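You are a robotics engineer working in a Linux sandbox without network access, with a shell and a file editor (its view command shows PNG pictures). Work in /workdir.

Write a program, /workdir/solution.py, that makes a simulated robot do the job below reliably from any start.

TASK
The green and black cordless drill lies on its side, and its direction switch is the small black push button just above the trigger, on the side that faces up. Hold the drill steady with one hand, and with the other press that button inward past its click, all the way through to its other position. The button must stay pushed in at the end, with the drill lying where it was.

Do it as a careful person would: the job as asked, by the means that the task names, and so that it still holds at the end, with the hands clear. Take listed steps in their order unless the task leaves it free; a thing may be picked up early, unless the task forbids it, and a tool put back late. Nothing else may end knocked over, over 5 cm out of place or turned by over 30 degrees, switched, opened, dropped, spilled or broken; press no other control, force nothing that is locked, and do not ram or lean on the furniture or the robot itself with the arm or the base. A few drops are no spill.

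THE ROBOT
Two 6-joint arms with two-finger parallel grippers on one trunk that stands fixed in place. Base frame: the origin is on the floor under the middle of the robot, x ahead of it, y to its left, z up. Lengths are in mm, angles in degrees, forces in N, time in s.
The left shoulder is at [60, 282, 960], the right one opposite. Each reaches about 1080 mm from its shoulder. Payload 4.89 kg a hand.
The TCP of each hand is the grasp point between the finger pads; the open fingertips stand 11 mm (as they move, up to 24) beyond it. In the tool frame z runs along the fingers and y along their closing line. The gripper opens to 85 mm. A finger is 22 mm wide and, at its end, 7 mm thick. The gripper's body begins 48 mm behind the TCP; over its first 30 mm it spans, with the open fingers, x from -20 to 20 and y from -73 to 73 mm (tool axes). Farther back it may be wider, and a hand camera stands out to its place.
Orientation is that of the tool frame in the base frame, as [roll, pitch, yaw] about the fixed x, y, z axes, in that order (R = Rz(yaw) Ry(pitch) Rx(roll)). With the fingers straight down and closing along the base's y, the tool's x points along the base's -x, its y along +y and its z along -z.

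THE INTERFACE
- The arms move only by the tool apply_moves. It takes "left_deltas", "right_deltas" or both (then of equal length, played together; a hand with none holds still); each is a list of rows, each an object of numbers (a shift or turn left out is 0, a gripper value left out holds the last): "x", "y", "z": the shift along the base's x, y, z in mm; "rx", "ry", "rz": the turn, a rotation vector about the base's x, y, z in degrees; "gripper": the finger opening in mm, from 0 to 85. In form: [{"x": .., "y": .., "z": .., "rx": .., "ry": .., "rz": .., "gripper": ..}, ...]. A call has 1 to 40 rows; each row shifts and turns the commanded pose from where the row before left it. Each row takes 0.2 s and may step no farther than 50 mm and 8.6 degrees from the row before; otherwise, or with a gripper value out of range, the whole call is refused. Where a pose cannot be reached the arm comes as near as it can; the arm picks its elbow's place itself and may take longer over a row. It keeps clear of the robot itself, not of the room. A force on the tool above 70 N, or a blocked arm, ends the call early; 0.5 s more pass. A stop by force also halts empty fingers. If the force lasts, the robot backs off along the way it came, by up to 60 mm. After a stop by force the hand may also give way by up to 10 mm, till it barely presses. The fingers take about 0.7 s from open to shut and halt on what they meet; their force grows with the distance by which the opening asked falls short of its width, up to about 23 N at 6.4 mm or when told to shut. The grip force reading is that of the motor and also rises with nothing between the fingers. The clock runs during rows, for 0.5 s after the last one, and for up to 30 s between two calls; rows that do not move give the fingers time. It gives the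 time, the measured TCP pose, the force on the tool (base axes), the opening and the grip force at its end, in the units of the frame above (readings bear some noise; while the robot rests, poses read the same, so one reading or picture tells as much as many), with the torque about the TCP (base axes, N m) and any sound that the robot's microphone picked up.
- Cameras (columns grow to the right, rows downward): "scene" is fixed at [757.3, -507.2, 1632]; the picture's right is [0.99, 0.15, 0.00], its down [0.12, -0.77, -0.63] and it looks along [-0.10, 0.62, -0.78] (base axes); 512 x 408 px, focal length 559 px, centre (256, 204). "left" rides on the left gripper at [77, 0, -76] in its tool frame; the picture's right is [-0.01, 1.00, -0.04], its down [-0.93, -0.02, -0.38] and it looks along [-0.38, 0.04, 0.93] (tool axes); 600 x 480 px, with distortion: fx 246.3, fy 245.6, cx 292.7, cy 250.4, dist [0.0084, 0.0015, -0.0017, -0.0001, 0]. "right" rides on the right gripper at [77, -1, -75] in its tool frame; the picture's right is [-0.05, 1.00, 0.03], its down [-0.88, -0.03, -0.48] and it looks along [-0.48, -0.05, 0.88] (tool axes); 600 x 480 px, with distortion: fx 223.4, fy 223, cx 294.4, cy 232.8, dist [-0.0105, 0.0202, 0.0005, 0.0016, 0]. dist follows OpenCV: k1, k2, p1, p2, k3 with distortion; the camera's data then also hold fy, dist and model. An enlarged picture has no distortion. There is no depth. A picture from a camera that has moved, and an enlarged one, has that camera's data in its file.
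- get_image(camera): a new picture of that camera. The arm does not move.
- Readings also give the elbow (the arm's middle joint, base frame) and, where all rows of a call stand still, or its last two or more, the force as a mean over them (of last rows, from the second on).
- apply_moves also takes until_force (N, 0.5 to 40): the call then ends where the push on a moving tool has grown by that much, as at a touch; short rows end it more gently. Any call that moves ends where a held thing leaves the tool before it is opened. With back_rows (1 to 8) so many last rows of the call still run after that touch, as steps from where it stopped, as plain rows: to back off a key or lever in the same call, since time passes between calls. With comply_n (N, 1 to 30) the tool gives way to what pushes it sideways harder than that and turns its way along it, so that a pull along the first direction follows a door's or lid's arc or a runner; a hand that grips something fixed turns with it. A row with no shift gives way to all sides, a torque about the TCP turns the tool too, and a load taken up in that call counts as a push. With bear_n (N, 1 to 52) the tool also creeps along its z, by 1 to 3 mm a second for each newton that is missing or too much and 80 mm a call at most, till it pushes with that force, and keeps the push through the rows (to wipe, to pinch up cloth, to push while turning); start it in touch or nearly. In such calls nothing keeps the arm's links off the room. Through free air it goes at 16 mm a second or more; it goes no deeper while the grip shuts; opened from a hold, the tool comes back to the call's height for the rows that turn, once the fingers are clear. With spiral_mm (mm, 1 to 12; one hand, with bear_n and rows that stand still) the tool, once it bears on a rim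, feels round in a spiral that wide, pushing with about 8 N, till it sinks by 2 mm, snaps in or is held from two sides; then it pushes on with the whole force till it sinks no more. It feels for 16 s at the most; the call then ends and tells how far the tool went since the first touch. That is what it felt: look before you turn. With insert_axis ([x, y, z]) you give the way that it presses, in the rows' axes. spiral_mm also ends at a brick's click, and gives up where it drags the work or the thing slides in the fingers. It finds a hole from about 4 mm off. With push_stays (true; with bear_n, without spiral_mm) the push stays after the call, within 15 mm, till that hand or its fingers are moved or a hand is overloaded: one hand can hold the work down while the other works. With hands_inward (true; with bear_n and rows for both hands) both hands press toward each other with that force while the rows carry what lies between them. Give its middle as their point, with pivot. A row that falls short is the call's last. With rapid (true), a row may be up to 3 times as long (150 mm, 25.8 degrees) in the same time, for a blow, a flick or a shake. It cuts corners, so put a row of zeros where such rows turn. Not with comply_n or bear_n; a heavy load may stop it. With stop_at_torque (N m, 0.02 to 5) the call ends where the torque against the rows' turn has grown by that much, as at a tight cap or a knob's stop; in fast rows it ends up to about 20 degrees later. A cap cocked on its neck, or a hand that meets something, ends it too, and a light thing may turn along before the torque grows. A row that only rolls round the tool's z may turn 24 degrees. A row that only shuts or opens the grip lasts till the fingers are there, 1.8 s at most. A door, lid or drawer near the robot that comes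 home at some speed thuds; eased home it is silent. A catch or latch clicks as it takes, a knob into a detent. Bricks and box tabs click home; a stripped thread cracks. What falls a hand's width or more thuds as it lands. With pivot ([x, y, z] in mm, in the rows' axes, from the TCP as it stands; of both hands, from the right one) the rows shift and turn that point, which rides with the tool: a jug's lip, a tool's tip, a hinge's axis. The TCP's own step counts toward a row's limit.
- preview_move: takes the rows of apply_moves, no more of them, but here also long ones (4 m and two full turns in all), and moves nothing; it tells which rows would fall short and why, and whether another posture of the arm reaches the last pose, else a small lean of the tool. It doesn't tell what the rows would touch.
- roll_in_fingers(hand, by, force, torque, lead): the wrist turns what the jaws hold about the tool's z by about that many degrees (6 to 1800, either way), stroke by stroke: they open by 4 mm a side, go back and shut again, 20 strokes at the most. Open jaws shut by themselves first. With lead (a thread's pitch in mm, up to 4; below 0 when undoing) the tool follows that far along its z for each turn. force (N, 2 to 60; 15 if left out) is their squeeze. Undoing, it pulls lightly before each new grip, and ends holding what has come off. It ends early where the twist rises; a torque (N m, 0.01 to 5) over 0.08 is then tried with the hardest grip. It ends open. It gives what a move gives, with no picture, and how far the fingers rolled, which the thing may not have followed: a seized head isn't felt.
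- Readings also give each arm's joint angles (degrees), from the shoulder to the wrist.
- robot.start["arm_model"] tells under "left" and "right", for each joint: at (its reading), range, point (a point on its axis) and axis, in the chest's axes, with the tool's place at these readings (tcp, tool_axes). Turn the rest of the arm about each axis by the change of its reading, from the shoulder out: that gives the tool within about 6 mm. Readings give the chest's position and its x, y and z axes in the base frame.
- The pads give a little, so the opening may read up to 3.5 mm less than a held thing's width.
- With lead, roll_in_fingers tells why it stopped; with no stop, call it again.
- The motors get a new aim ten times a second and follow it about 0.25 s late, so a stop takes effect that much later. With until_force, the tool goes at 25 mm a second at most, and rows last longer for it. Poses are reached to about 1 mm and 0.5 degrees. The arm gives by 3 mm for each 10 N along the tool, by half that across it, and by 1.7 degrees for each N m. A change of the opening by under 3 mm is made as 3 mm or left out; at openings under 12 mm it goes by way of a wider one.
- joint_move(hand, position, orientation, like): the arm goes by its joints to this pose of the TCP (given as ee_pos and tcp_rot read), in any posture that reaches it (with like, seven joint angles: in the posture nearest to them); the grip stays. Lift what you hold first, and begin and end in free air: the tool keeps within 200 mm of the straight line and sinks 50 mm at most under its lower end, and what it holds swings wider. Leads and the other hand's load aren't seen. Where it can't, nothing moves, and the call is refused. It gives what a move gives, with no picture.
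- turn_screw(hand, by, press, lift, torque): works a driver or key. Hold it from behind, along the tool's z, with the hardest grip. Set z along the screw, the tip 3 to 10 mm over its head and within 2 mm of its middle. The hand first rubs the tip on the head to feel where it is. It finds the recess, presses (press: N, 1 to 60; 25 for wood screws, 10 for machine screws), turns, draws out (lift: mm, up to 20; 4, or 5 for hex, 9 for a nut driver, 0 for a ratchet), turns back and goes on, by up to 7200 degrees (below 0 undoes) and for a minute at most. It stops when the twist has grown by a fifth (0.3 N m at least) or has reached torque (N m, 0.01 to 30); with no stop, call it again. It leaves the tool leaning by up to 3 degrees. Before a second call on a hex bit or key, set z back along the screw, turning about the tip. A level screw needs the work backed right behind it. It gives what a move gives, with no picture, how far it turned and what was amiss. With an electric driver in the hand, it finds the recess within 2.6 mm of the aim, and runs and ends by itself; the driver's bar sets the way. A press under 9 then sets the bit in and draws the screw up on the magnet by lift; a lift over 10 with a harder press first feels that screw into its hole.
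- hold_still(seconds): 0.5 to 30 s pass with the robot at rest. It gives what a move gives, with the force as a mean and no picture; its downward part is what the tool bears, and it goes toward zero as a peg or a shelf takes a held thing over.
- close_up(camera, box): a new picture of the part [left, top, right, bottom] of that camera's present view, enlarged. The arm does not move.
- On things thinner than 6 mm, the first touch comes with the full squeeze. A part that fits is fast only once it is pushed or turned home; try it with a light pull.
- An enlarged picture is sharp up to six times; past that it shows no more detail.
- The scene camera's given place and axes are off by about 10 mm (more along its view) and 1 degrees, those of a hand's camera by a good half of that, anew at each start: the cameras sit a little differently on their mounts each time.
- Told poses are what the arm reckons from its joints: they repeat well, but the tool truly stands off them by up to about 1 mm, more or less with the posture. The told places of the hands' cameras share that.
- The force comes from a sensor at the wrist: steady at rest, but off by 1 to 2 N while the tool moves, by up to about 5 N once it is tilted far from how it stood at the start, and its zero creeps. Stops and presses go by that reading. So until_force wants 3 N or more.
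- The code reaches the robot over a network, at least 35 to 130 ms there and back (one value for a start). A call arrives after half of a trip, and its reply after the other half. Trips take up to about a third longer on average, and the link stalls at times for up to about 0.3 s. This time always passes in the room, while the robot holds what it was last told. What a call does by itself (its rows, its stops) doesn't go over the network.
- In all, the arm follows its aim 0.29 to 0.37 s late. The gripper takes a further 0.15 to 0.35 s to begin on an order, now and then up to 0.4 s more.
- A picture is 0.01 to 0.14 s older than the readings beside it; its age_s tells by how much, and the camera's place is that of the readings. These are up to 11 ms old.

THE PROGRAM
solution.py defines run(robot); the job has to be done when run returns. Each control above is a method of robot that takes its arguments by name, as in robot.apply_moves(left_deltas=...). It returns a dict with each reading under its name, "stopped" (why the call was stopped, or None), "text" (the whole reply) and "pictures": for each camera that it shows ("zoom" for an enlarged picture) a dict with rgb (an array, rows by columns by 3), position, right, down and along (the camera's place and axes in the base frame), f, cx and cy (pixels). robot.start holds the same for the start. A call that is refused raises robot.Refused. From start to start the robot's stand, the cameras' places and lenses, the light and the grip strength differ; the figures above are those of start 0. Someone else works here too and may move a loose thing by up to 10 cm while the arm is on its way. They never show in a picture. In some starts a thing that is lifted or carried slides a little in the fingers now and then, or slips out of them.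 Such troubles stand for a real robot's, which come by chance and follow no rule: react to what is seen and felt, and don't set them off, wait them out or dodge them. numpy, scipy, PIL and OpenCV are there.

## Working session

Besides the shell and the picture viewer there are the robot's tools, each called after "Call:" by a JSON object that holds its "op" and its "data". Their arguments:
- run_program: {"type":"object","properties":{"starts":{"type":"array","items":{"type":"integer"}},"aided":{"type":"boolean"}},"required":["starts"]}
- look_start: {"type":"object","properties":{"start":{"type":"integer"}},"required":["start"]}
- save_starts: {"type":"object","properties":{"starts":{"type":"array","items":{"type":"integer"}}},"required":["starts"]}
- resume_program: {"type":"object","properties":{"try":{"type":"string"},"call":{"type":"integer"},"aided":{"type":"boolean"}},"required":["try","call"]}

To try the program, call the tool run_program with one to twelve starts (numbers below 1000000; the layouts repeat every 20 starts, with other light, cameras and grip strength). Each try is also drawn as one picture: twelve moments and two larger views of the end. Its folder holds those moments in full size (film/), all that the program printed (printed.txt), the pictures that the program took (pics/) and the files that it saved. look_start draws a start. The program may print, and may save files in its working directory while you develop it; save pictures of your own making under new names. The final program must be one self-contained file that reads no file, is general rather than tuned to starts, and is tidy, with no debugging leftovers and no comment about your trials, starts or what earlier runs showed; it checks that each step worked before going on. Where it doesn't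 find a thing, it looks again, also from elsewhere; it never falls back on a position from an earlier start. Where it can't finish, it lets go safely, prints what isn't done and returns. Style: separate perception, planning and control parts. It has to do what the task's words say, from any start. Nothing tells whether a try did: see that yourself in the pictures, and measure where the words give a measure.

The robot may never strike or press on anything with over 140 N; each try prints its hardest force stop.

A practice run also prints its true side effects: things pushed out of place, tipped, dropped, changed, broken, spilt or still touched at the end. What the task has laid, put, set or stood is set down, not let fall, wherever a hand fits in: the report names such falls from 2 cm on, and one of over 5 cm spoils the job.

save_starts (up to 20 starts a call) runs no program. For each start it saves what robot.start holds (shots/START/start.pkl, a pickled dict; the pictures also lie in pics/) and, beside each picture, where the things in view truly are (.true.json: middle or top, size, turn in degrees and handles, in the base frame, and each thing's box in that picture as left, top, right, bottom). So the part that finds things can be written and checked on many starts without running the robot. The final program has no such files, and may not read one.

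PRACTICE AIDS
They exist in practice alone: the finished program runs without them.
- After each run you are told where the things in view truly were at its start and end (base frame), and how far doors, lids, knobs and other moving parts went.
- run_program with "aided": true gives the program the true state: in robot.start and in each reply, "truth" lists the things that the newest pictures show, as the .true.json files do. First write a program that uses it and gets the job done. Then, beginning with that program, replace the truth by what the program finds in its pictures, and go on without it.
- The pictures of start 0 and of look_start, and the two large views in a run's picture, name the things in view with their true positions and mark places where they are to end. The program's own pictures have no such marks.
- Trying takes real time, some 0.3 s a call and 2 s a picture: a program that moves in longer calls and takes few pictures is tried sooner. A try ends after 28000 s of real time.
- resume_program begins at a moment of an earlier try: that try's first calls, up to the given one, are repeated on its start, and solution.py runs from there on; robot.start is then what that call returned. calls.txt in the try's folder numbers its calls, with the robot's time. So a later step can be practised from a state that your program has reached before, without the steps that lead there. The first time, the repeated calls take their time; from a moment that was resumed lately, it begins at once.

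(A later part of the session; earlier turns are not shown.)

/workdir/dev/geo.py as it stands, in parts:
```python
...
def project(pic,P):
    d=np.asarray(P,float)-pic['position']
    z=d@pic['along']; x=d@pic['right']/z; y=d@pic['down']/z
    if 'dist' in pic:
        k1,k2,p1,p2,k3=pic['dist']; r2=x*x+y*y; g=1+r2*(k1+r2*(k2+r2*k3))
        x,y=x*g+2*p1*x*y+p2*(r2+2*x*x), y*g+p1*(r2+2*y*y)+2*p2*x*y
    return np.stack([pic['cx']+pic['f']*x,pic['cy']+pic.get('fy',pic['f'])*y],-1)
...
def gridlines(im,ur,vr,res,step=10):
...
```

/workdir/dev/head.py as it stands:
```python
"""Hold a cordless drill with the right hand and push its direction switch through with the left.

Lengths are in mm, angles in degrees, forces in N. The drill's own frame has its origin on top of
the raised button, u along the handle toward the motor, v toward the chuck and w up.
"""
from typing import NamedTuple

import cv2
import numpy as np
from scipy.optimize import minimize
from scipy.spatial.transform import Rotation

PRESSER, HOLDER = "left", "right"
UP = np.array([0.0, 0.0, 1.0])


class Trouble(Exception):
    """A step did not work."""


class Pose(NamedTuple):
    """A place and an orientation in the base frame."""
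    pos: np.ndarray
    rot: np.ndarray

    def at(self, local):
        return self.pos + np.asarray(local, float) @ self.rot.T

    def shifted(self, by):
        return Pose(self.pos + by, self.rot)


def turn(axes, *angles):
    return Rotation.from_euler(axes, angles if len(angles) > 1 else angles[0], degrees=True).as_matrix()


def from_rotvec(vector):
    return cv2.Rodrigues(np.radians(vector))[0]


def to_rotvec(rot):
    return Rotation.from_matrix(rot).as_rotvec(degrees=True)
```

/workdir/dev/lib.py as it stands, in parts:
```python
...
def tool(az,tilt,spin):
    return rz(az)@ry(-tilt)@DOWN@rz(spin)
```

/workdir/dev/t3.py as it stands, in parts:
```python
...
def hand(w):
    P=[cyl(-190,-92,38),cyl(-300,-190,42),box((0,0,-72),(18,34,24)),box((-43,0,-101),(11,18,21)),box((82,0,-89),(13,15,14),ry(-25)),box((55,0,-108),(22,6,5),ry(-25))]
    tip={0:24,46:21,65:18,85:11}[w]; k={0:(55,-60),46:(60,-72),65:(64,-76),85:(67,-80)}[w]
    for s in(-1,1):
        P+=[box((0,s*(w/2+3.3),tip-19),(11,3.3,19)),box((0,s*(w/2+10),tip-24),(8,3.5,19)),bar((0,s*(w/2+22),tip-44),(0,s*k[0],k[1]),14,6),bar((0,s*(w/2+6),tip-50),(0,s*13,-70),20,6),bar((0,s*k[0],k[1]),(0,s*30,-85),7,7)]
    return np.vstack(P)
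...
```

View /workdir/dev/a.png

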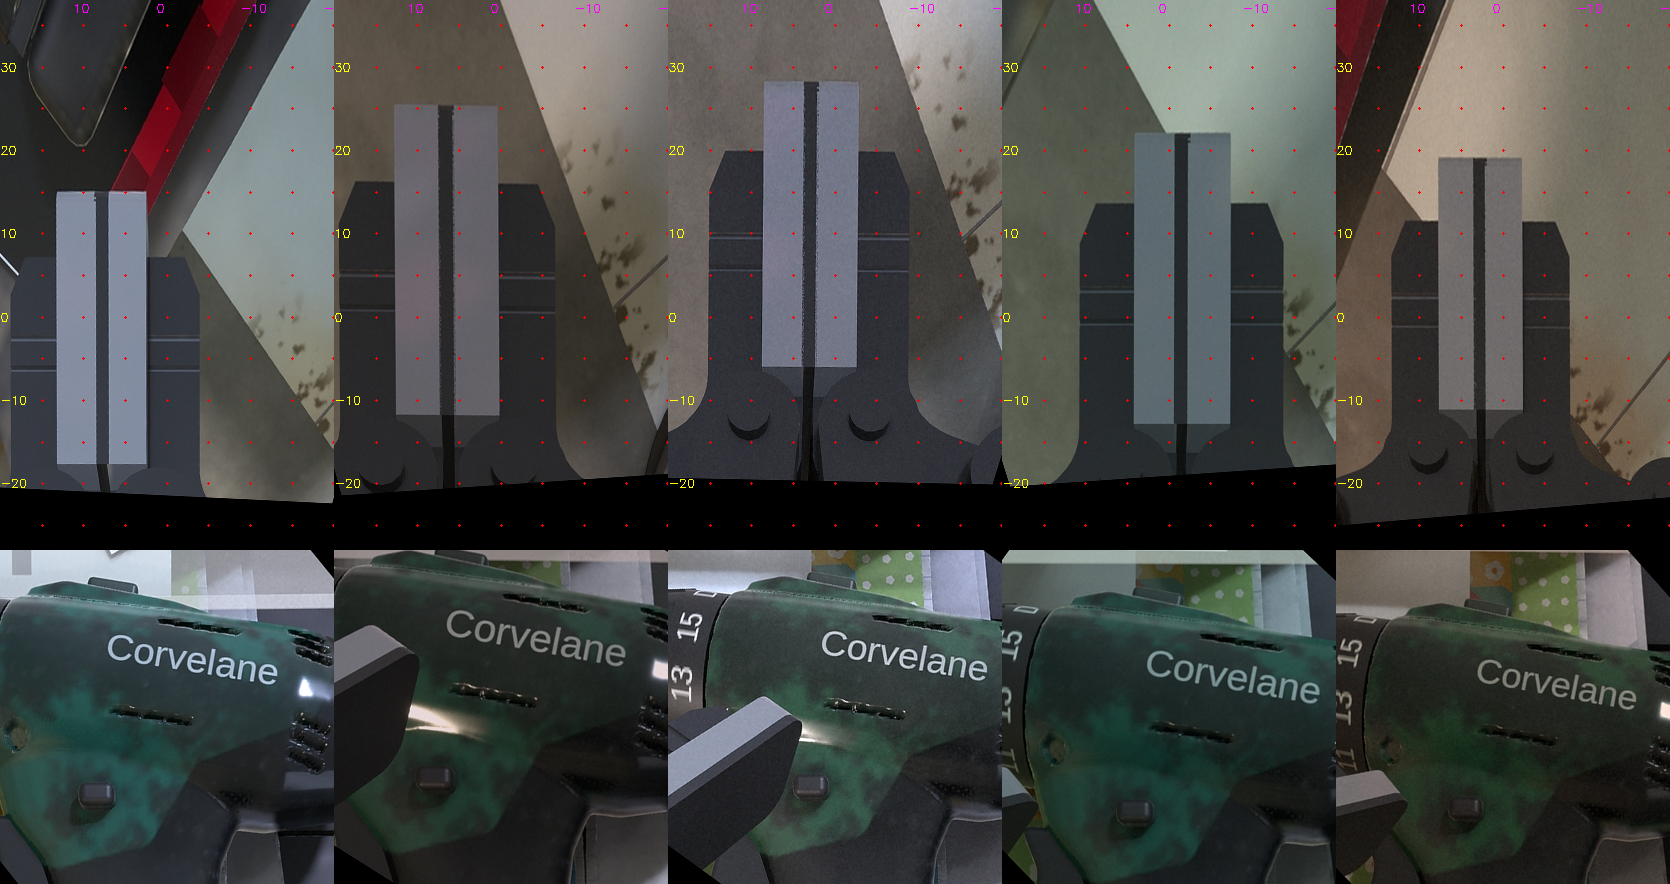

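```bash
cd /workdir; cat > dev/perc_a.py <<'E'
# ---------------------------------------------------------------------------------------------
# Perception
# ---------------------------------------------------------------------------------------------

# The face that the shut finger pads show to their camera: two light strips and a dark slit (tool frame).
PAD_FACE_X, PAD_BASE_Z, PAD_TIP_Z, PAD_HALF_WIDTH, PAD_HALF_SLIT = 11.0, -13.5, 21.9, 5.9, 0.8


class View:
    """A picture with its camera. The camera's axes are right, down and along."""

    def __init__(self, picture, correction=None):
        self.picture = picture
        self.rgb = np.asarray(picture["rgb"], np.float32)
        self.shade = np.log(self.rgb.mean(axis=2) + 12)
        self.told = Pose(np.array(picture["position"], float),
                         np.column_stack([picture["right"], picture["down"], picture["along"]]))
        self.camera = self.told if correction is None else self.told.then(correction)

    def project(self, points, camera=None):
        """Pixel columns and rows of points in the base frame."""
        camera, lens = camera or self.camera, self.picture
        local = (points - camera.pos) @ camera.rot
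        depth = np.maximum(local[..., 2], 1.0)
        x, y = np.clip(local[..., 0] / depth, -3, 3), np.clip(local[..., 1] / depth, -3, 3)
        if "dist" in lens:
            k1, k2, p1, p2, k3 = lens["dist"]
            r2 = np.minimum(x * x + y * y, 4)
            gain = 1 + r2 * (k1 + r2 * (k2 + r2 * k3))
            x, y = (x * gain + 2 * p1 * x * y + p2 * (r2 + 2 * x * x),
                    y * gain + 2 * p2 * x * y + p1 * (r2 + 2 * y * y))
        return np.stack([lens["cx"] + lens["f"] * x, lens["cy"] + lens.get("fy", lens["f"]) * y], axis=-1)

    def sample(self, layer, points, camera=None):
        """What a layer of this picture holds at a grid of points."""
        pixels = self.project(points, camera).astype(np.float32)
        return cv2.remap(layer, pixels, None, cv2.INTER_LINEAR, borderMode=cv2.BORDER_REPLICATE)


def blur(layer, sigma):
    return cv2.GaussianBlur(layer, (0, 0), sigma)


def grid(origin, down, right, rows, columns):
    """Points origin + row * down + column * right."""
    return origin + np.asarray(rows)[:, None, None] * down + np.asarray(columns)[None, :, None] * right


def best_match(image, template):
    """Correlation, row and column of the best place for a template."""
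    _, score, _, (column, row) = cv2.minMaxLoc(cv2.matchTemplate(image, template, cv2.TM_CCOEFF_NORMED))
    return score, row, column


def climb(score, start, steps):
    """The nearest maximum of a function, and its value."""
    start = np.asarray(start, float)
    simplex = np.vstack([start, start + np.diag(steps)])
    result = minimize(lambda x: -score(x), start, method="Nelder-Mead",
                      options={"initial_simplex": simplex, "xatol": 0.02, "fatol": 1e-4})
    return result.x, -result.fun


def edge_points(edges, gap, count=12):
    """Points on either side of each edge (start, end, normal), as two grids."""
    lines = np.array([np.linspace(start, end, count) for start, end, _ in edges])
    normals = gap * np.array([normal for _, _, normal in edges], float)[:, None]
    return lines + normals, lines - normals


def calibrate_on_pads(view, tool):
    """The camera's true pose in its told one, from where it sees the shut pads of its own hand."""
    x, base, tip, half, slit = PAD_FACE_X, PAD_BASE_Z, PAD_TIP_Z, PAD_HALF_WIDTH, PAD_HALF_SLIT
    centre, cell = tool.at([x, 0, 0]), 0.2
    along, across = np.arange(base - 2, base + 24, cell), np.arange(-9, 9, cell)
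    template = np.outer(along > base, (np.abs(across) < half) & (np.abs(across) > slit)).astype(np.float32)
    rows, columns = np.arange(-40, 45, cell), np.arange(-30, 30, cell)
    plane = grid(centre, tool.rot[:, 2], tool.rot[:, 1], rows, columns)
    fits = []
    for zoom in np.arange(-0.24, 0.25, 0.015):
        shift = zoom * (centre - view.told.pos)
        score, row, column = best_match(view.sample(view.shade, plane, view.told.shifted(shift)), template)
        seen_at = tool.rot @ [0, columns[column] - across[0], rows[row] - along[0]]
        fits.append((score, shift - seen_at))
    score, shift = max(fits, key=lambda fit: fit[0])
    if score < 0.6:
        return None

    edges = []
    for side in (-1, 1):
        edges += [((x, side * half, base + 1), (x, side * half, base + 24), (0, 1, 0)),
                  ((x, side * slit, base + 1), (x, side * slit, tip - 3), (0, 1, 0))]
    edges += [((x, 0.5 - half, z), (x, half - 0.5, z), (0, 0, 1)) for z in (base, tip)]
    pivot = tool.at([x, 0, base])

    def camera(fit):
        nearer = view.told.pos + shift + fit[0] * (pivot - view.told.pos - shift) / 100
        roll = from_rotvec(fit[3] * view.told.rot[:, 2])
        return Pose(pivot + roll @ (nearer + tool.rot @ [0, fit[1], fit[2]] - pivot), roll @ view.told.rot)

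    def sharpness(fit, layer, sides):
        one, other = (view.sample(layer, tool.at(side), camera(fit)) for side in sides)
        return np.sqrt(np.abs(one - other).mean(axis=1)).sum()

    fit = np.zeros(4)
    for sigma, gap in ((3.0, 0.5), (1.2, 0.2)):
        layer, sides = blur(view.shade, sigma), edge_points(edges, gap, 24)
        fit, _ = max((climb(lambda f: sharpness(f, layer, sides), fit + [nearer, 0, 0, 0], [0.7, 0.2, 0.2, 0.4])
                      for nearer in (-sigma, 0, sigma)), key=lambda result: result[1])
    if DEV: print('pad', round(score, 2), fit.round(2))
    return view.told.inverse().then(camera(fit))


E
python3 - <<'E'
s=open('dev/head.py').read()
s=s.replace('''        return Pose(self.pos + by, self.rot)
''','''        return Pose(self.pos + by, self.rot)

    def then(self, local):
        return Pose(self.at(local.pos), self.rot @ local.rot)

    def inverse(self):
        return Pose(-self.pos @ self.rot, self.rot.T)
''')
open('dev/head.py','w').write(s)
E
cat > dev/t8.py <<'E'
import pickle,sys,glob,time; sys.path.insert(0,'dev')
DEV=True
exec(open('dev/head.py').read()+open('dev/perc_a.py').read())
import geo
ims=[];ims2=[]
for f in ['runs/007_start0']+sorted(glob.glob('runs/008_*')):
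    d=pickle.load(open(f+'/data.pkl','rb')); e=d['tips']; tool=Pose(*e['pose']); t0=time.time()
    c=calibrate_on_pads(View(e['pic']),tool); print(f,c.pos.round(1),to_rotvec(c.rot).round(2),round(time.time()-t0,2))
    v=View(e['pic'],c); res=0.12
    im=v.sample(v.rgb,grid(tool.at([11,0,0]),tool.rot[:,2],tool.rot[:,1],np.arange(30,-18,-res),np.arange(-20,20,res))).astype(np.uint8)
    for y in (-PAD_HALF_WIDTH,PAD_HALF_WIDTH,PAD_HALF_SLIT,-PAD_HALF_SLIT): im[::6,int(round((y+20)/res))]=(255,0,0)
    for z in (PAD_BASE_Z,PAD_TIP_Z): im[int(round((30-z)/res)),::6]=(255,0,0)
    ims.append(im); col=[]
    for k in ('view0','view1'):
        t={t['name']:t for t in d[k]['truth']}; v=View(d[k]['pic'],c)
        B=np.array(t['drill direction switch']['handles'][0]); D=turn('z',t['cordless drill']['yaw']+90)
        ur,vr=(-15,50),(-55,25)
        im=v.sample(v.rgb,grid(B,D[:,0],D[:,1],np.arange(50,-15,-.24),np.arange(25,-55,-.24))).astype(np.uint8)
        col.append(geo.gridlines(im,ur,vr,.24,5))
    ims2.append(np.vstack(col))
cv2.imwrite('dev/a.png',np.vstack([np.hstack(ims),np.hstack(ims2)])[:,:,::-1])
E
python3 dev/t8.py
```

```text
pad 0.97 [ 0.67 -0.08 -0.2   0.03]
runs/007_start0 [ 8.5 -4.9 -2.4] [0.   0.   0.03] 0.3
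pad 0.96 [-1.05 -0.12 -0.14  0.64]
runs/008_start13 [6.3 3.2 3. ] [-0.   -0.    0.64] 0.3
pad 0.96 [ 1.05  0.04 -0.17 -0.67]
runs/008_start17 [  2.5   1.9 -10. ] [ 0.   -0.   -0.67] 0.3
pad 0.94 [-1.41 -0.09 -0.19  0.04]
runs/008_start18 [-1.3 -0.5 -1.9] [ 0.   -0.    0.04] 0.33
pad 0.94 [ 2.11 -0.14 -0.11  0.48]
runs/008_start3 [  2.3  -2.9 -17.9] [0.   0.   0.48] 0.29
```

View /workdir/dev/a.png

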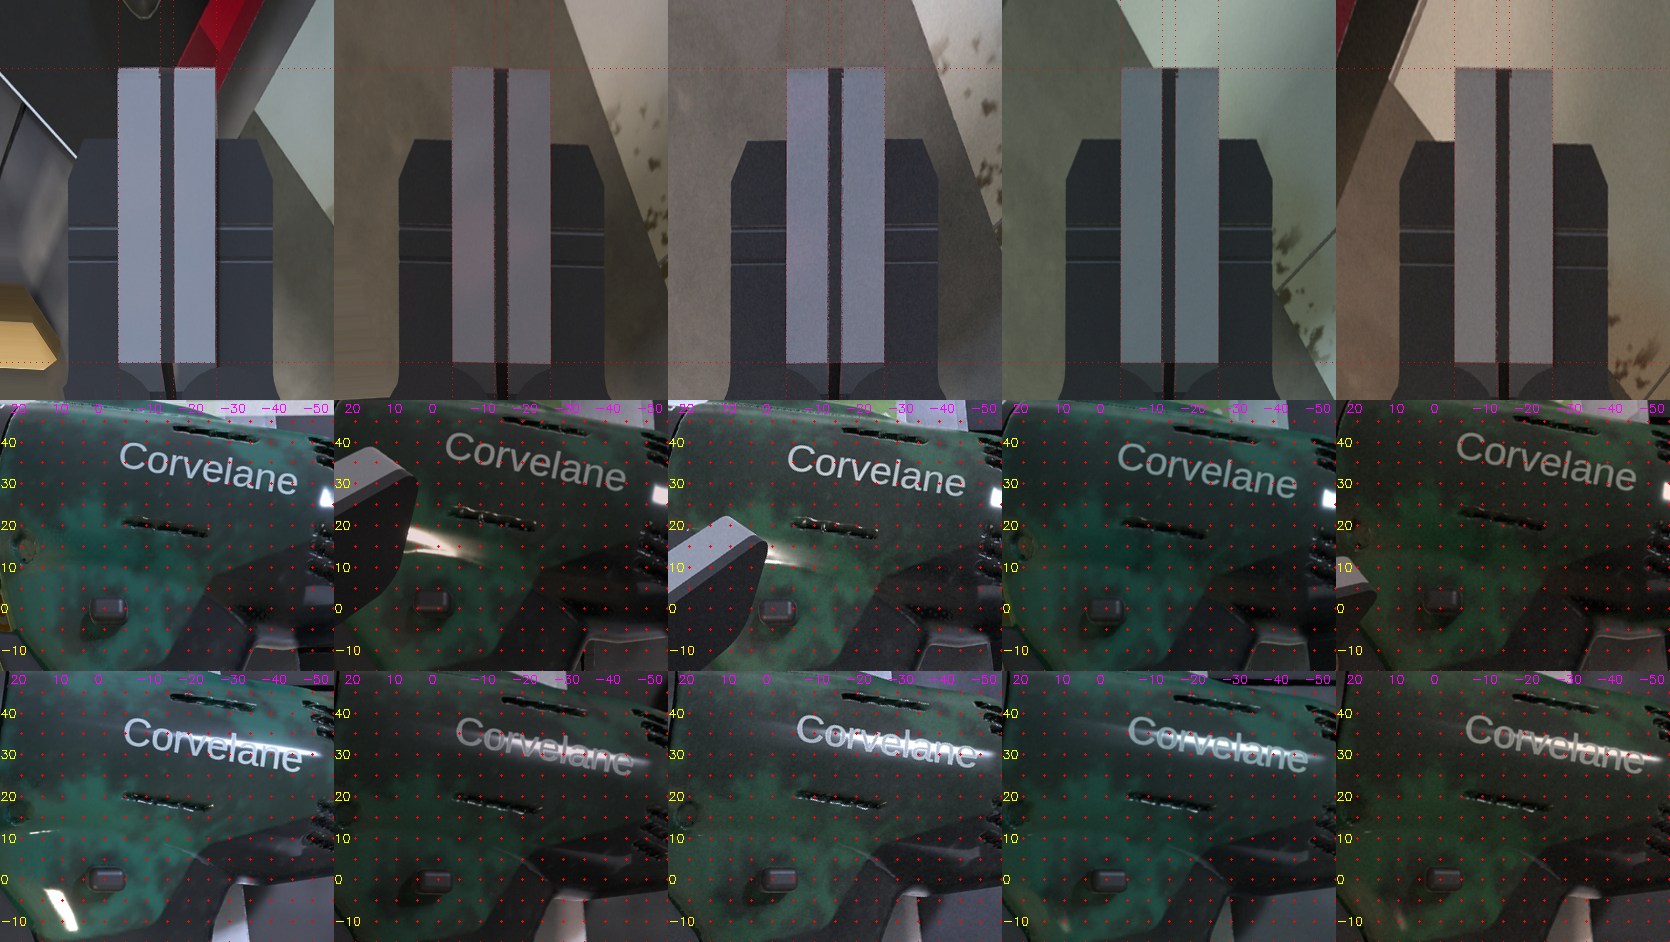

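```bash
cd /workdir; ls; ls dev; cat dev/head.py; cat dev/plan.py
```

```text
dev
pics
runs
shots
solution.py
start0
a.png
b.png
ctl.py
geo.py
grid.py
head.py
lib.py
m0.png
m1.png
main_aided.py
mont.py
perc_a.py
plan.py
t1.py
t2.py
t3.py
t4.py
t5.py
t6.py
t7.py
t8.py
"""Hold a cordless drill with the right hand and push its direction switch through with the left.

Lengths are in mm, angles in degrees, forces in N. The drill's own frame has its origin on top of
the raised button, u along the handle toward the motor, v toward the chuck and w up.
"""
from typing import NamedTuple

import cv2
import numpy as np
from scipy.optimize import minimize
from scipy.spatial.transform import Rotation

PRESSER, HOLDER = "left", "right"
UP = np.array([0.0, 0.0, 1.0])


class Trouble(Exception):
    """A step did not work."""


class Pose(NamedTuple):
    """A place and an orientation in the base frame."""
    pos: np.ndarray
    rot: np.ndarray

    def at(self, local):
        return self.pos + np.asarray(local, float) @ self.rot.T

    def shifted(self, by):
        return Pose(self.pos + by, self.rot)

    def then(self, local):
        return Pose(self.at(local.pos), self.rot @ local.rot)

    def inverse(self):
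        return Pose(-self.pos @ self.rot, self.rot.T)


def turn(axes, *angles):
    return Rotation.from_euler(axes, angles if len(angles) > 1 else angles[0], degrees=True).as_matrix()


def from_rotvec(vector):
    return cv2.Rodrigues(np.radians(vector))[0]


def to_rotvec(rot):
    return Rotation.from_matrix(rot).as_rotvec(degrees=True)


# ---------------------------------------------------------------------------------------------
# Planning
# ---------------------------------------------------------------------------------------------

FINGERS_DOWN = np.diag([-1.0, 1.0, -1.0])
PRESS_EDGE = np.array([-11.0, 0.0, 24.0])   # lowest edge of the shut, leaning fingers (tool frame)
PRESS_AIM = np.array([-0.5, 0.0, 0.0])      # where that edge meets the button (drill frame)
GRIP_POINT = np.array([19.3, -61.0, -25.0])  # on the motor's axis, near its rear (drill frame)
GRIP_SHALLOW = 9                            # keeps the fingertips off what the drill lies on
MOTOR_HEADING = 80.5                        # direction of the motor's axis, from u
GRIP_PITCH = 42
GRIP_OPENING = 72
GRIP_WIDTHS = (38, 60)
GRIP_APPROACH = 55
HOVER = 35
VIEW_HEIGHT = 175
VIEW_SIDES = (-45, 45)
MIN_ELBOW_BEND = 10
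EASY_ELBOW_BEND = 24
MIN_GAP = 6
JOINTS = [0, 1, 3, 4, 5, 6]


class Arm:
    """Kinematics and bulk of one arm."""

    def __init__(self, start, hand):
        model = start["arm_model"][hand]
        chest, axes = np.array(start["chest position"]), np.array(start["chest axes"])
        self.rest = np.array(model["at"])[JOINTS]
        self.limits = np.array(model["range"])[JOINTS] + [2, -2]
        self.limits[2, 0] = MIN_ELBOW_BEND
        self.points = chest + np.array(model["point"])[JOINTS] @ axes
        self.axes = np.array(model["axis"])[JOINTS] @ axes
        self.axes /= np.linalg.norm(self.axes, axis=1, keepdims=True)
        self.tool = Pose(chest + np.array(model["tcp"]) @ axes, (np.array(model["tool_axes"]) @ axes).T)
        self.roll_sense = np.sign(self.axes[5] @ self.tool.rot[:, 2])

    def forward(self, joints):
        """The tool's pose, and a point on each joint's axis with its direction."""
        chain, points, axes = Pose(np.zeros(3), np.eye(3)), [], []
        for axis, point, angle in zip(self.axes, self.points, joints - self.rest):
            points.append(chain.at(point))
            axes.append(chain.rot @ axis)
            step = from_rotvec(axis * angle)
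            chain = Pose(chain.at(point - step @ point), chain.rot @ step)
        return Pose(chain.at(self.tool.pos), chain.rot @ self.tool.rot), np.array(points), np.array(axes)

    def solve(self, pose, seed=None):
        """Joint angles for a pose, or None. With a seed, they go on from it without a jump."""
        joints = np.array(self.rest if seed is None else seed, float)
        for _ in range(80):
            tool, points, axes = self.forward(joints)
            error = np.r_[pose.pos - tool.pos, 200 * np.radians(to_rotvec(pose.rot @ tool.rot.T))]
            if np.linalg.norm(error) < 0.1:
                if seed is None:
                    joints[5] = (joints[5] + 180) % 360 - 180
                inside = np.all(joints >= self.limits[:, 0]) and np.all(joints <= self.limits[:, 1])
                return joints if inside else None
            jacobian = np.vstack([np.cross(axes, tool.pos - points).T, 200 * axes.T])
            step = np.degrees(np.linalg.solve(jacobian.T @ jacobian + 25 * np.eye(6), jacobian.T @ error))
            joints += step * min(1, 20 / np.abs(step).max())
            joints[2] = max(joints[2], 3)
        return None

    def elbow_bend(self, poses):
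        """The least bend of the elbow over these poses; 0 if one of them is out of reach."""
        return min(0 if joints is None else joints[2] for joints in map(self.solve, poses))

    def bulk(self, joints, opening):
        """Balls (x, y, z, radius) that cover the hand, its camera, the wrist and the forearm."""
        tool, points, _ = self.forward(joints)
        half, tip = opening / 2, 24 - 13 * (opening / 85) ** 2
        balls = [(0, 0, -60, 26), (82, 0, -89, 22), (55, 0, -108, 12), (-43, 0, -90, 22), (-43, 0, -112, 22)]
        balls += [(0, 0, z, 40) for z in (-105, -135, -165, -200)]
        for side in (-1, 1):
            balls += [(0, side * (half + 3), tip - 8, 12), (0, side * (half + 8), tip - 28, 14),
                      (0, side * 15, -80, 26)]
            link = np.linspace((half + 22, tip - 46), (54 + half / 4, -60 - half / 2), 3)
            balls += [(0, side * y, z, 15) for y, z in link]
        balls = np.array(balls, float)
        links = np.vstack([np.linspace(points[i], points[i + 1], n) for i, n in ((2, 8), (3, 4), (4, 3))])
        return np.vstack([np.c_[tool.at(balls[:, :3]), balls[:, 3]], np.c_[links, np.full(len(links), 55)]])


def gap_between(balls, others):
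    spans = np.linalg.norm(balls[:, None, :3] - others[None, :, :3], axis=2)
    return (spans - balls[:, None, 3] - others[None, :, 3]).min()


def straight_path(arm, joints, start, goal, opening, obstacle, step):
    """Poses along a straight line; the wrist rolls the way round that its range allows."""
    end = arm.solve(goal)
    if end is None:
        raise Trouble("a pose is out of reach")
    normal = np.cross(start.rot[:, 2], goal.rot[:, 2])
    sine = np.linalg.norm(normal)
    swing = normal / (sine + 1e-12) * np.degrees(np.arctan2(sine, start.rot[:, 2] @ goal.rot[:, 2]))
    roll = to_rotvec((from_rotvec(swing) @ start.rot).T @ goal.rot)[2]
    roll += 360 * round((arm.roll_sense * (end[5] - joints[5]) - roll) / 360)
    shift = goal.pos - start.pos
    count = int(max(np.linalg.norm(shift) / step, np.hypot(np.linalg.norm(swing), roll) / 8)) + 1
    least_gap = min(MIN_GAP, gap_between(arm.bulk(joints, opening), obstacle) - 1)
    path = []
    for part in np.linspace(0, 1, count + 1)[1:]:
        pose = Pose(start.pos + part * shift, from_rotvec(part * swing) @ start.rot @ turn("z", part * roll))
        joints = arm.solve(pose, joints)
        if joints is None:
            raise Trouble("a path leaves the arm's reach")
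        if gap_between(arm.bulk(joints, opening), obstacle) < least_gap:
            raise Trouble("a path comes too near the other arm")
        path.append(pose)
    return path


def leaning(heading, lean):
    """Fingers leaning from the vertical toward a heading, with the camera on their upper side."""
    return turn("ZY", heading, -lean) @ FINGERS_DOWN @ turn("z", 180)


def backed_off(pose, by):
    return pose.shifted(-by * pose.rot[:, 2])


def press_pose(drill, stance, height):
    """The presser's pose with its lowest edge that high over the button; stance: heading, lean."""
    rot = drill.rot @ leaning(*stance)
    return Pose(drill.at(PRESS_AIM) + height * UP - rot @ PRESS_EDGE, rot)


def view_pose(arm, drill, stance, camera_mount, side, back=25):
    """The presser's pose with its camera over the button, set to the arm's left by side."""
    rot = drill.rot @ leaning(*stance)
    outward = (drill.pos - arm.points[0]) * [1, 1, 0]
    outward /= np.linalg.norm(outward)
    camera = drill.pos + VIEW_HEIGHT * UP - back * outward + side * np.cross(UP, outward)
    return Pose(camera - rot @ camera_mount, rot)


def grip_pose(drill, roll):
    """The holder's pose astride the rear of the motor, rolled about the motor's axis."""
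    motor = drill.rot @ turn("ZX", MOTOR_HEADING, -roll)
    return Pose(drill.at(GRIP_POINT) + GRIP_SHALLOW * motor[:, 2], motor @ turn("y", -GRIP_PITCH) @ FINGERS_DOWN)


def easiest(options, bend_of):
    """The first option that leaves the elbow well bent, else the one that bends it most."""
    bends = []
    for option in options:
        bends.append(bend_of(option))
        if bends[-1] >= EASY_ELBOW_BEND:
            return option
    if not any(bends):
        raise Trouble("the drill is out of reach")
    return options[int(np.argmax(bends))]


def choose_stances(arms, drill, camera_mount):
    """The presser's heading and lean and the holder's roll: upright, within reach and apart."""
    presser, holder = arms[PRESSER], arms[HOLDER]
    roll = easiest((20, 25, 30, 35), lambda roll: holder.elbow_bend([grip_pose(drill, roll)]))
    obstacle = holder.bulk(holder.solve(grip_pose(drill, roll)), GRIP_OPENING)

    def presser_bend(stance):
        presses = [press_pose(drill, stance, height) for height in (-8, HOVER)]
        bend = presser.elbow_bend(presses + [view_pose(presser, drill, stance, camera_mount, side)
                                             for side in VIEW_SIDES])
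        clear = bend and all(gap_between(presser.bulk(presser.solve(pose), 0), obstacle) > 2 * MIN_GAP
                             for pose in presses)
        return bend if clear else 0

    stances = [(heading, lean) for lean in (35, 40, 45, 50, 55, 60) for heading in (-50, -42, -35, -60, -25)]
    return easiest(stances, presser_bend), roll
```

```bash
cd /workdir; cat dev/ctl.py; cat dev/main_aided.py; cat dev/perc_a.py; cat dev/t8.py; cat dev/geo.py; cat dev/grid.py
```

```text
# ---------------------------------------------------------------------------------------------
# Control
# ---------------------------------------------------------------------------------------------

TOUCH_FORCE = 1.2
MAX_PUSH = 45
FULL_STROKE = 5.0


class Hands:
    """Moves the arms and checks that they arrive."""

    def __init__(self, robot):
        self.robot = robot
        self.state = robot.start
        self.arms = {hand: Arm(robot.start, hand) for hand in (PRESSER, HOLDER)}

    def pose(self, hand):
        return Pose(np.array(self.state[hand + "_ee_pos"], float), turn("xyz", *self.state[hand + "_tcp_rot"]))

    def joints(self, hand):
        return np.array(self.state[hand + "_joint angles"], float)[JOINTS]

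    def width(self, hand):
        return self.state[hand + "_width"]

    def force(self, hand):
        return np.array(self.state[hand + "_ft_force"], float)

    def heard_click(self):
        return "click" in str(self.state.get("heard", ""))

    def play(self, hand, rows, **options):
        for first in range(0, len(rows), 40):
            self.state = self.robot.apply_moves(**{hand + "_deltas": rows[first:first + 40]}, **options)
            if self.state["stopped"]:
                raise Trouble(f"the {hand} arm was stopped: {self.state['stopped']}")

    def set_opening(self, hand, opening):
        self.play(hand, [{"gripper": opening}])

    def step_down(self, hand, by):
        self.play(hand, [{"z": -by}, {}, {}])

    def move(self, hand, goal, opening=None, step=35, **options):
        other = HOLDER if hand == PRESSER else PRESSER
        obstacle = self.arms[other].bulk(self.joints(other), self.width(other))
        last = self.pose(hand)
        widest = max(self.width(hand), opening or 0)
        rows = []
        for pose in straight_path(self.arms[hand], self.joints(hand), last, goal, widest, obstacle, step):
            change = np.r_[pose.pos - last.pos, to_rotvec(pose.rot @ last.rot.T)]
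            rows.append(dict(zip(("x", "y", "z", "rx", "ry", "rz"), change.tolist())))
            last = pose
        if opening is not None:
            rows[0]["gripper"] = opening
        self.play(hand, rows + [{}, {}], **options)
        now = self.pose(hand)
        if DEV: print(hand, self.state['t'], 'err', (now.pos - goal.pos).round(1), to_rotvec(now.rot @ goal.rot.T).round(1), 'q', self.joints(hand)[[2, 5]], 'gap', round(gap_between(self.arms[hand].bulk(self.joints(hand), self.width(hand)), obstacle)), 'F', self.force(hand))
        if np.linalg.norm(now.pos - goal.pos) > 5 or np.linalg.norm(to_rotvec(now.rot @ goal.rot.T)) > 3:
            raise Trouble(f"the {hand} arm did not arrive")


DEV = False
import pickle
def project(pic, P):
    d = P - pic['position']; z = d @ pic['along']
    return pic['cx'] + pic['f'] * (d @ pic['right']) / z, pic['cy'] + pic['f'] * (d @ pic['down']) / z, z

def run(robot):
    H = Hands(robot)
    out = {}
    def drill_of(tr, old=None):
        t = [t for t in tr if t['name'] == 'cordless drill']
        if not t: return old
        D = turn('z', t[0]['yaw'] + 90)
        b = [t for t in tr if t['name'] == 'drill direction switch']
        if b: return Pose(np.array(b[0]['handles'][0]), D)
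        return Pose(np.array(t[0]['handles'][0]) + D @ np.array([58.6, 10, 25]), D)
    def keep(name, r):
        out[name] = dict(pic=list(r['pictures'].values())[0], truth=r.get('truth'), pose=tuple(H.pose('left')))
        pickle.dump(out, open('data.pkl', 'wb'))
        return r
    cam0 = robot.start['pictures']['left']; p0 = H.pose('left')
    mount = p0.rot.T @ (cam0['position'] - p0.pos)
    def cam():
        p = H.pose('left'); Q = p.rot @ p0.rot.T
        return dict(cam0, position=p.at(mount), **{k: Q @ cam0[k] for k in ('right', 'down', 'along')})
    def zoom(name, P, half):
        u, v, z = project(cam(), P); h = half * cam0['f'] / z
        return keep(name, robot.close_up(camera='left', box=[int(u - 1.25 * h), int(v - h), int(u + 1.25 * h), int(v + h)]))
    drill = d0 = drill_of(robot.start['truth'])
    R = leaning(-45, 25)
    H.move('left', Pose(np.array([790, 40, 1180]) - R @ mount, R), 0)
    g = keep('over', robot.get_image(camera='left'))
    zoom('tips', H.pose('left').at([11, 0, 3]), 21)
    drill = drill_of(g['truth'], drill)
    zoom('overzoom', drill.at([15, -10, 0]), 70)
    stance, roll = choose_stances(H.arms, drill, mount)
    views = lambda: [view_pose(H.arms['left'], drill, stance, mount, s) for s in VIEW_SIDES]
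    print(stance, roll)
    for k, v in enumerate(views()):
        H.move('left', v, 85)
        drill = drill_of(zoom(f'view{k}', drill.at([15, -10, 0]), 52)['truth'], drill)
    grip = grip_pose(drill, roll)
    H.move('right', backed_off(grip, GRIP_APPROACH).shifted(UP * 120 - [60, 60, 0]), GRIP_OPENING)
    H.move('right', backed_off(grip, GRIP_APPROACH))
    drill = drill_of(zoom('pre', drill.at([15, -10, 0]), 52)['truth'], drill)
    print('moved', (drill.pos - d0.pos).round())
    grip = grip_pose(drill, roll)
    H.move('right', grip, step=5, until_force=6)
    H.set_opening('right', 0)
    H.state = robot.hold_still(seconds=0.6)
    print('grip', H.width('right'), H.state['right_grasp_force'], H.force('right'), H.state['right_wrist_torque'])
    d1 = drill_of(zoom('held', drill.at([15, -10, 0]), 52)['truth'], drill)
    print('shift', d1.pos - drill.pos); drill = d1
    H.move('left', press_pose(drill, stance, 35), 0)
    H.move('left', press_pose(drill, stance, 4), step=8, until_force=5)
    if 0: robot.close_up(camera='scene', box=[0, 100, 385, 408] if robot.start['pictures']['scene']['right'][0] < 0 else [200, 160, 512, 408])
    f0 = H.force('left'); log = []; n = 0
    for i in range(45):
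        H.step_down('left', 1); n += 1
        z = H.pose('left').at(PRESS_EDGE)[2] - drill.pos[2]; f = (H.force('left') - f0)[2]
        log.append(f'{z:.1f}/{f:.1f}' + ('c' if H.heard_click() else ''))
        if z < -5 and f > 10 or f > 30: break
    print(' '.join(log))
    H.play('left', [{'z': n / 3}] * 3)
    H.move('left', press_pose(drill, stance, 35))
    H.move('left', views()[1], 85)
    zoom('after', drill.at([15, -10, 0]), 52)
    H.set_opening('right', GRIP_OPENING)
    H.move('right', backed_off(grip, GRIP_APPROACH), step=10)
# ---------------------------------------------------------------------------------------------
# Perception
# ---------------------------------------------------------------------------------------------

# The face that the shut finger pads show to their camera: two light strips and a dark slit (tool frame).
PAD_FACE_X, PAD_BASE_Z, PAD_TIP_Z, PAD_HALF_WIDTH, PAD_HALF_SLIT = 11.0, -13.5, 21.9, 5.9, 0.8


class View:
    """A picture with its camera. The camera's axes are right, down and along."""

    def __init__(self, picture, correction=None):
        self.picture = picture
        self.rgb = np.asarray(picture["rgb"], np.float32)
        self.shade = np.log(self.rgb.mean(axis=2) + 12)
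        self.told = Pose(np.array(picture["position"], float),
                         np.column_stack([picture["right"], picture["down"], picture["along"]]))
        self.camera = self.told if correction is None else self.told.then(correction)

    def project(self, points, camera=None):
        """Pixel columns and rows of points in the base frame."""
        camera, lens = camera or self.camera, self.picture
        local = (points - camera.pos) @ camera.rot
        depth = np.maximum(local[..., 2], 1.0)
        x, y = np.clip(local[..., 0] / depth, -3, 3), np.clip(local[..., 1] / depth, -3, 3)
        if "dist" in lens:
            k1, k2, p1, p2, k3 = lens["dist"]
            r2 = np.minimum(x * x + y * y, 4)
            gain = 1 + r2 * (k1 + r2 * (k2 + r2 * k3))
            x, y = (x * gain + 2 * p1 * x * y + p2 * (r2 + 2 * x * x),
                    y * gain + 2 * p2 * x * y + p1 * (r2 + 2 * y * y))
        return np.stack([lens["cx"] + lens["f"] * x, lens["cy"] + lens.get("fy", lens["f"]) * y], axis=-1)

    def sample(self, layer, points, camera=None):
        """What a layer of this picture holds at a grid of points."""
        pixels = self.project(points, camera).astype(np.float32)
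        return cv2.remap(layer, pixels, None, cv2.INTER_LINEAR, borderMode=cv2.BORDER_REPLICATE)


def blur(layer, sigma):
    return cv2.GaussianBlur(layer, (0, 0), sigma)


def grid(origin, down, right, rows, columns):
    """Points origin + row * down + column * right."""
    return origin + np.asarray(rows)[:, None, None] * down + np.asarray(columns)[None, :, None] * right


def best_match(image, template):
    """Correlation, row and column of the best place for a template."""
    _, score, _, (column, row) = cv2.minMaxLoc(cv2.matchTemplate(image, template, cv2.TM_CCOEFF_NORMED))
    return score, row, column


def climb(score, start, steps):
    """The nearest maximum of a function, and its value."""
    start = np.asarray(start, float)
    simplex = np.vstack([start, start + np.diag(steps)])
    result = minimize(lambda x: -score(x), start, method="Nelder-Mead",
                      options={"initial_simplex": simplex, "xatol": 0.02, "fatol": 1e-4})
    return result.x, -result.fun


def edge_points(edges, gap, count=12):
    """Points on either side of each edge (start, end, normal), as two grids."""
    lines = np.array([np.linspace(start, end, count) for start, end, _ in edges])
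    normals = gap * np.array([normal for _, _, normal in edges], float)[:, None]
    return lines + normals, lines - normals


def calibrate_on_pads(view, tool):
    """The camera's true pose in its told one, from where it sees the shut pads of its own hand."""
    x, base, tip, half, slit = PAD_FACE_X, PAD_BASE_Z, PAD_TIP_Z, PAD_HALF_WIDTH, PAD_HALF_SLIT
    centre, cell = tool.at([x, 0, 0]), 0.2
    along, across = np.arange(base - 2, base + 24, cell), np.arange(-9, 9, cell)
    template = np.outer(along > base, (np.abs(across) < half) & (np.abs(across) > slit)).astype(np.float32)
    rows, columns = np.arange(-40, 45, cell), np.arange(-30, 30, cell)
    plane = grid(centre, tool.rot[:, 2], tool.rot[:, 1], rows, columns)
    fits = []
    for zoom in np.arange(-0.24, 0.25, 0.015):
        shift = zoom * (centre - view.told.pos)
        score, row, column = best_match(view.sample(view.shade, plane, view.told.shifted(shift)), template)
        seen_at = tool.rot @ [0, columns[column] - across[0], rows[row] - along[0]]
        fits.append((score, shift - seen_at))
    score, shift = max(fits, key=lambda fit: fit[0])
    if score < 0.6:
        return None

    edges = []
    for side in (-1, 1):
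        edges += [((x, side * half, base + 1), (x, side * half, base + 24), (0, 1, 0)),
                  ((x, side * slit, base + 1), (x, side * slit, tip - 3), (0, 1, 0))]
    edges += [((x, 0.5 - half, z), (x, half - 0.5, z), (0, 0, 1)) for z in (base, tip)]
    pivot = tool.at([x, 0, base])

    def camera(fit):
        nearer = view.told.pos + shift + fit[0] * (pivot - view.told.pos - shift) / 100
        roll = from_rotvec(fit[3] * view.told.rot[:, 2])
        return Pose(pivot + roll @ (nearer + tool.rot @ [0, fit[1], fit[2]] - pivot), roll @ view.told.rot)

    def sharpness(fit, layer, sides):
        one, other = (view.sample(layer, tool.at(side), camera(fit)) for side in sides)
        return np.sqrt(np.abs(one - other).mean(axis=1)).sum()

    fit = np.zeros(4)
    for sigma, gap in ((3.0, 0.5), (1.2, 0.2)):
        layer, sides = blur(view.shade, sigma), edge_points(edges, gap, 24)
        fit, _ = max((climb(lambda f: sharpness(f, layer, sides), fit + [nearer, 0, 0, 0], [0.7, 0.2, 0.2, 0.4])
                      for nearer in (-sigma, 0, sigma)), key=lambda result: result[1])
    if DEV: print('pad', round(score, 2), fit.round(2))
    return view.told.inverse().then(camera(fit))


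import pickle,sys,glob,time; sys.path.insert(0,'dev')
DEV=True
exec(open('dev/head.py').read()+open('dev/perc_a.py').read())
import geo
ims=[];ims2=[]
for f in ['runs/007_start0']+sorted(glob.glob('runs/008_*')):
    d=pickle.load(open(f+'/data.pkl','rb')); e=d['tips']; tool=Pose(*e['pose']); t0=time.time()
    c=calibrate_on_pads(View(e['pic']),tool); print(f,c.pos.round(1),to_rotvec(c.rot).round(2),round(time.time()-t0,2))
    v=View(e['pic'],c); res=0.12
    im=v.sample(v.rgb,grid(tool.at([11,0,0]),tool.rot[:,2],tool.rot[:,1],np.arange(30,-18,-res),np.arange(-20,20,res))).astype(np.uint8)
    for y in (-PAD_HALF_WIDTH,PAD_HALF_WIDTH,PAD_HALF_SLIT,-PAD_HALF_SLIT): im[::6,int(round((y+20)/res))]=(255,0,0)
    for z in (PAD_BASE_Z,PAD_TIP_Z): im[int(round((30-z)/res)),::6]=(255,0,0)
    ims.append(im); col=[]
    for k in ('view0','view1'):
        t={t['name']:t for t in d[k]['truth']}; v=View(d[k]['pic'],c)
        B=np.array(t['drill direction switch']['handles'][0]); D=turn('z',t['cordless drill']['yaw']+90)
        ur,vr=(-15,50),(-55,25)
        im=v.sample(v.rgb,grid(B,D[:,0],D[:,1],np.arange(50,-15,-.24),np.arange(25,-55,-.24))).astype(np.uint8)
        col.append(geo.gridlines(im,ur,vr,.24,5))
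    ims2.append(np.vstack(col))
cv2.imwrite('dev/a.png',np.vstack([np.hstack(ims),np.hstack(ims2)])[:,:,::-1])
import numpy as np,cv2
def project(pic,P):
    d=np.asarray(P,float)-pic['position']
    z=d@pic['along']; x=d@pic['right']/z; y=d@pic['down']/z
    if 'dist' in pic:
        k1,k2,p1,p2,k3=pic['dist']; r2=x*x+y*y; g=1+r2*(k1+r2*(k2+r2*k3))
        x,y=x*g+2*p1*x*y+p2*(r2+2*x*x), y*g+p1*(r2+2*y*y)+2*p2*x*y
    return np.stack([pic['cx']+pic['f']*x,pic['cy']+pic.get('fy',pic['f'])*y],-1)
def ortho(pic,O,yaw,ur,vr,res,z=0):
    # rows: u descending, cols: v descending
    u=np.arange(ur[1],ur[0],-res); v=np.arange(vr[1],vr[0],-res)
    U,V=np.meshgrid(u,v,indexing='ij'); c,s=np.cos(np.radians(yaw)),np.sin(np.radians(yaw))
    P=np.stack([O[0]+c*U-s*V,O[1]+s*U+c*V,O[2]+z+0*U],-1)
    m=project(pic,P).astype(np.float32)
    return cv2.remap(pic['rgb'],m[...,0],m[...,1],cv2.INTER_CUBIC)
def gridlines(im,ur,vr,res,step=10):
    im=im.copy()
    for u in range(int(np.ceil(ur[0]/step))*step,int(ur[1]),step):
        r=int(round((ur[1]-u)/res)); 
        for v in range(int(np.ceil(vr[0]/step))*step,int(vr[1]),step):
            cv2.circle(im,(int(round((vr[1]-v)/res)),r),1,(255,0,0),-1)
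        if u%(2*step)==0: cv2.putText(im,str(u),(0,r+4),0,0.4,(255,255,0),1)
    for v in range(int(np.ceil(vr[0]/step))*step,int(vr[1]),step):
        if v%(2*step)==0: cv2.putText(im,str(v),(int((vr[1]-v)/res)-10,12),0,0.4,(255,0,255),1)
    return im
import sys,cv2,numpy as np
out,cols,scale=sys.argv[1],int(sys.argv[2]),float(sys.argv[3])
ims=[cv2.imread(f) for f in sys.argv[4:]]
H=max(i.shape[0] for i in ims);W=max(i.shape[1] for i in ims)
ims=[cv2.copyMakeBorder(i,0,H-i.shape[0],0,W-i.shape[1],0) for i in ims]
while len(ims)%cols: ims.append(ims[0]*0)
g=np.vstack([np.hstack(ims[i:i+cols]) for i in range(0,len(ims),cols)])
if scale!=1: g=cv2.resize(g,None,fx=scale,fy=scale,interpolation=cv2.INTER_AREA if scale<1 else cv2.INTER_CUBIC)
cv2.imwrite(out,g)
```

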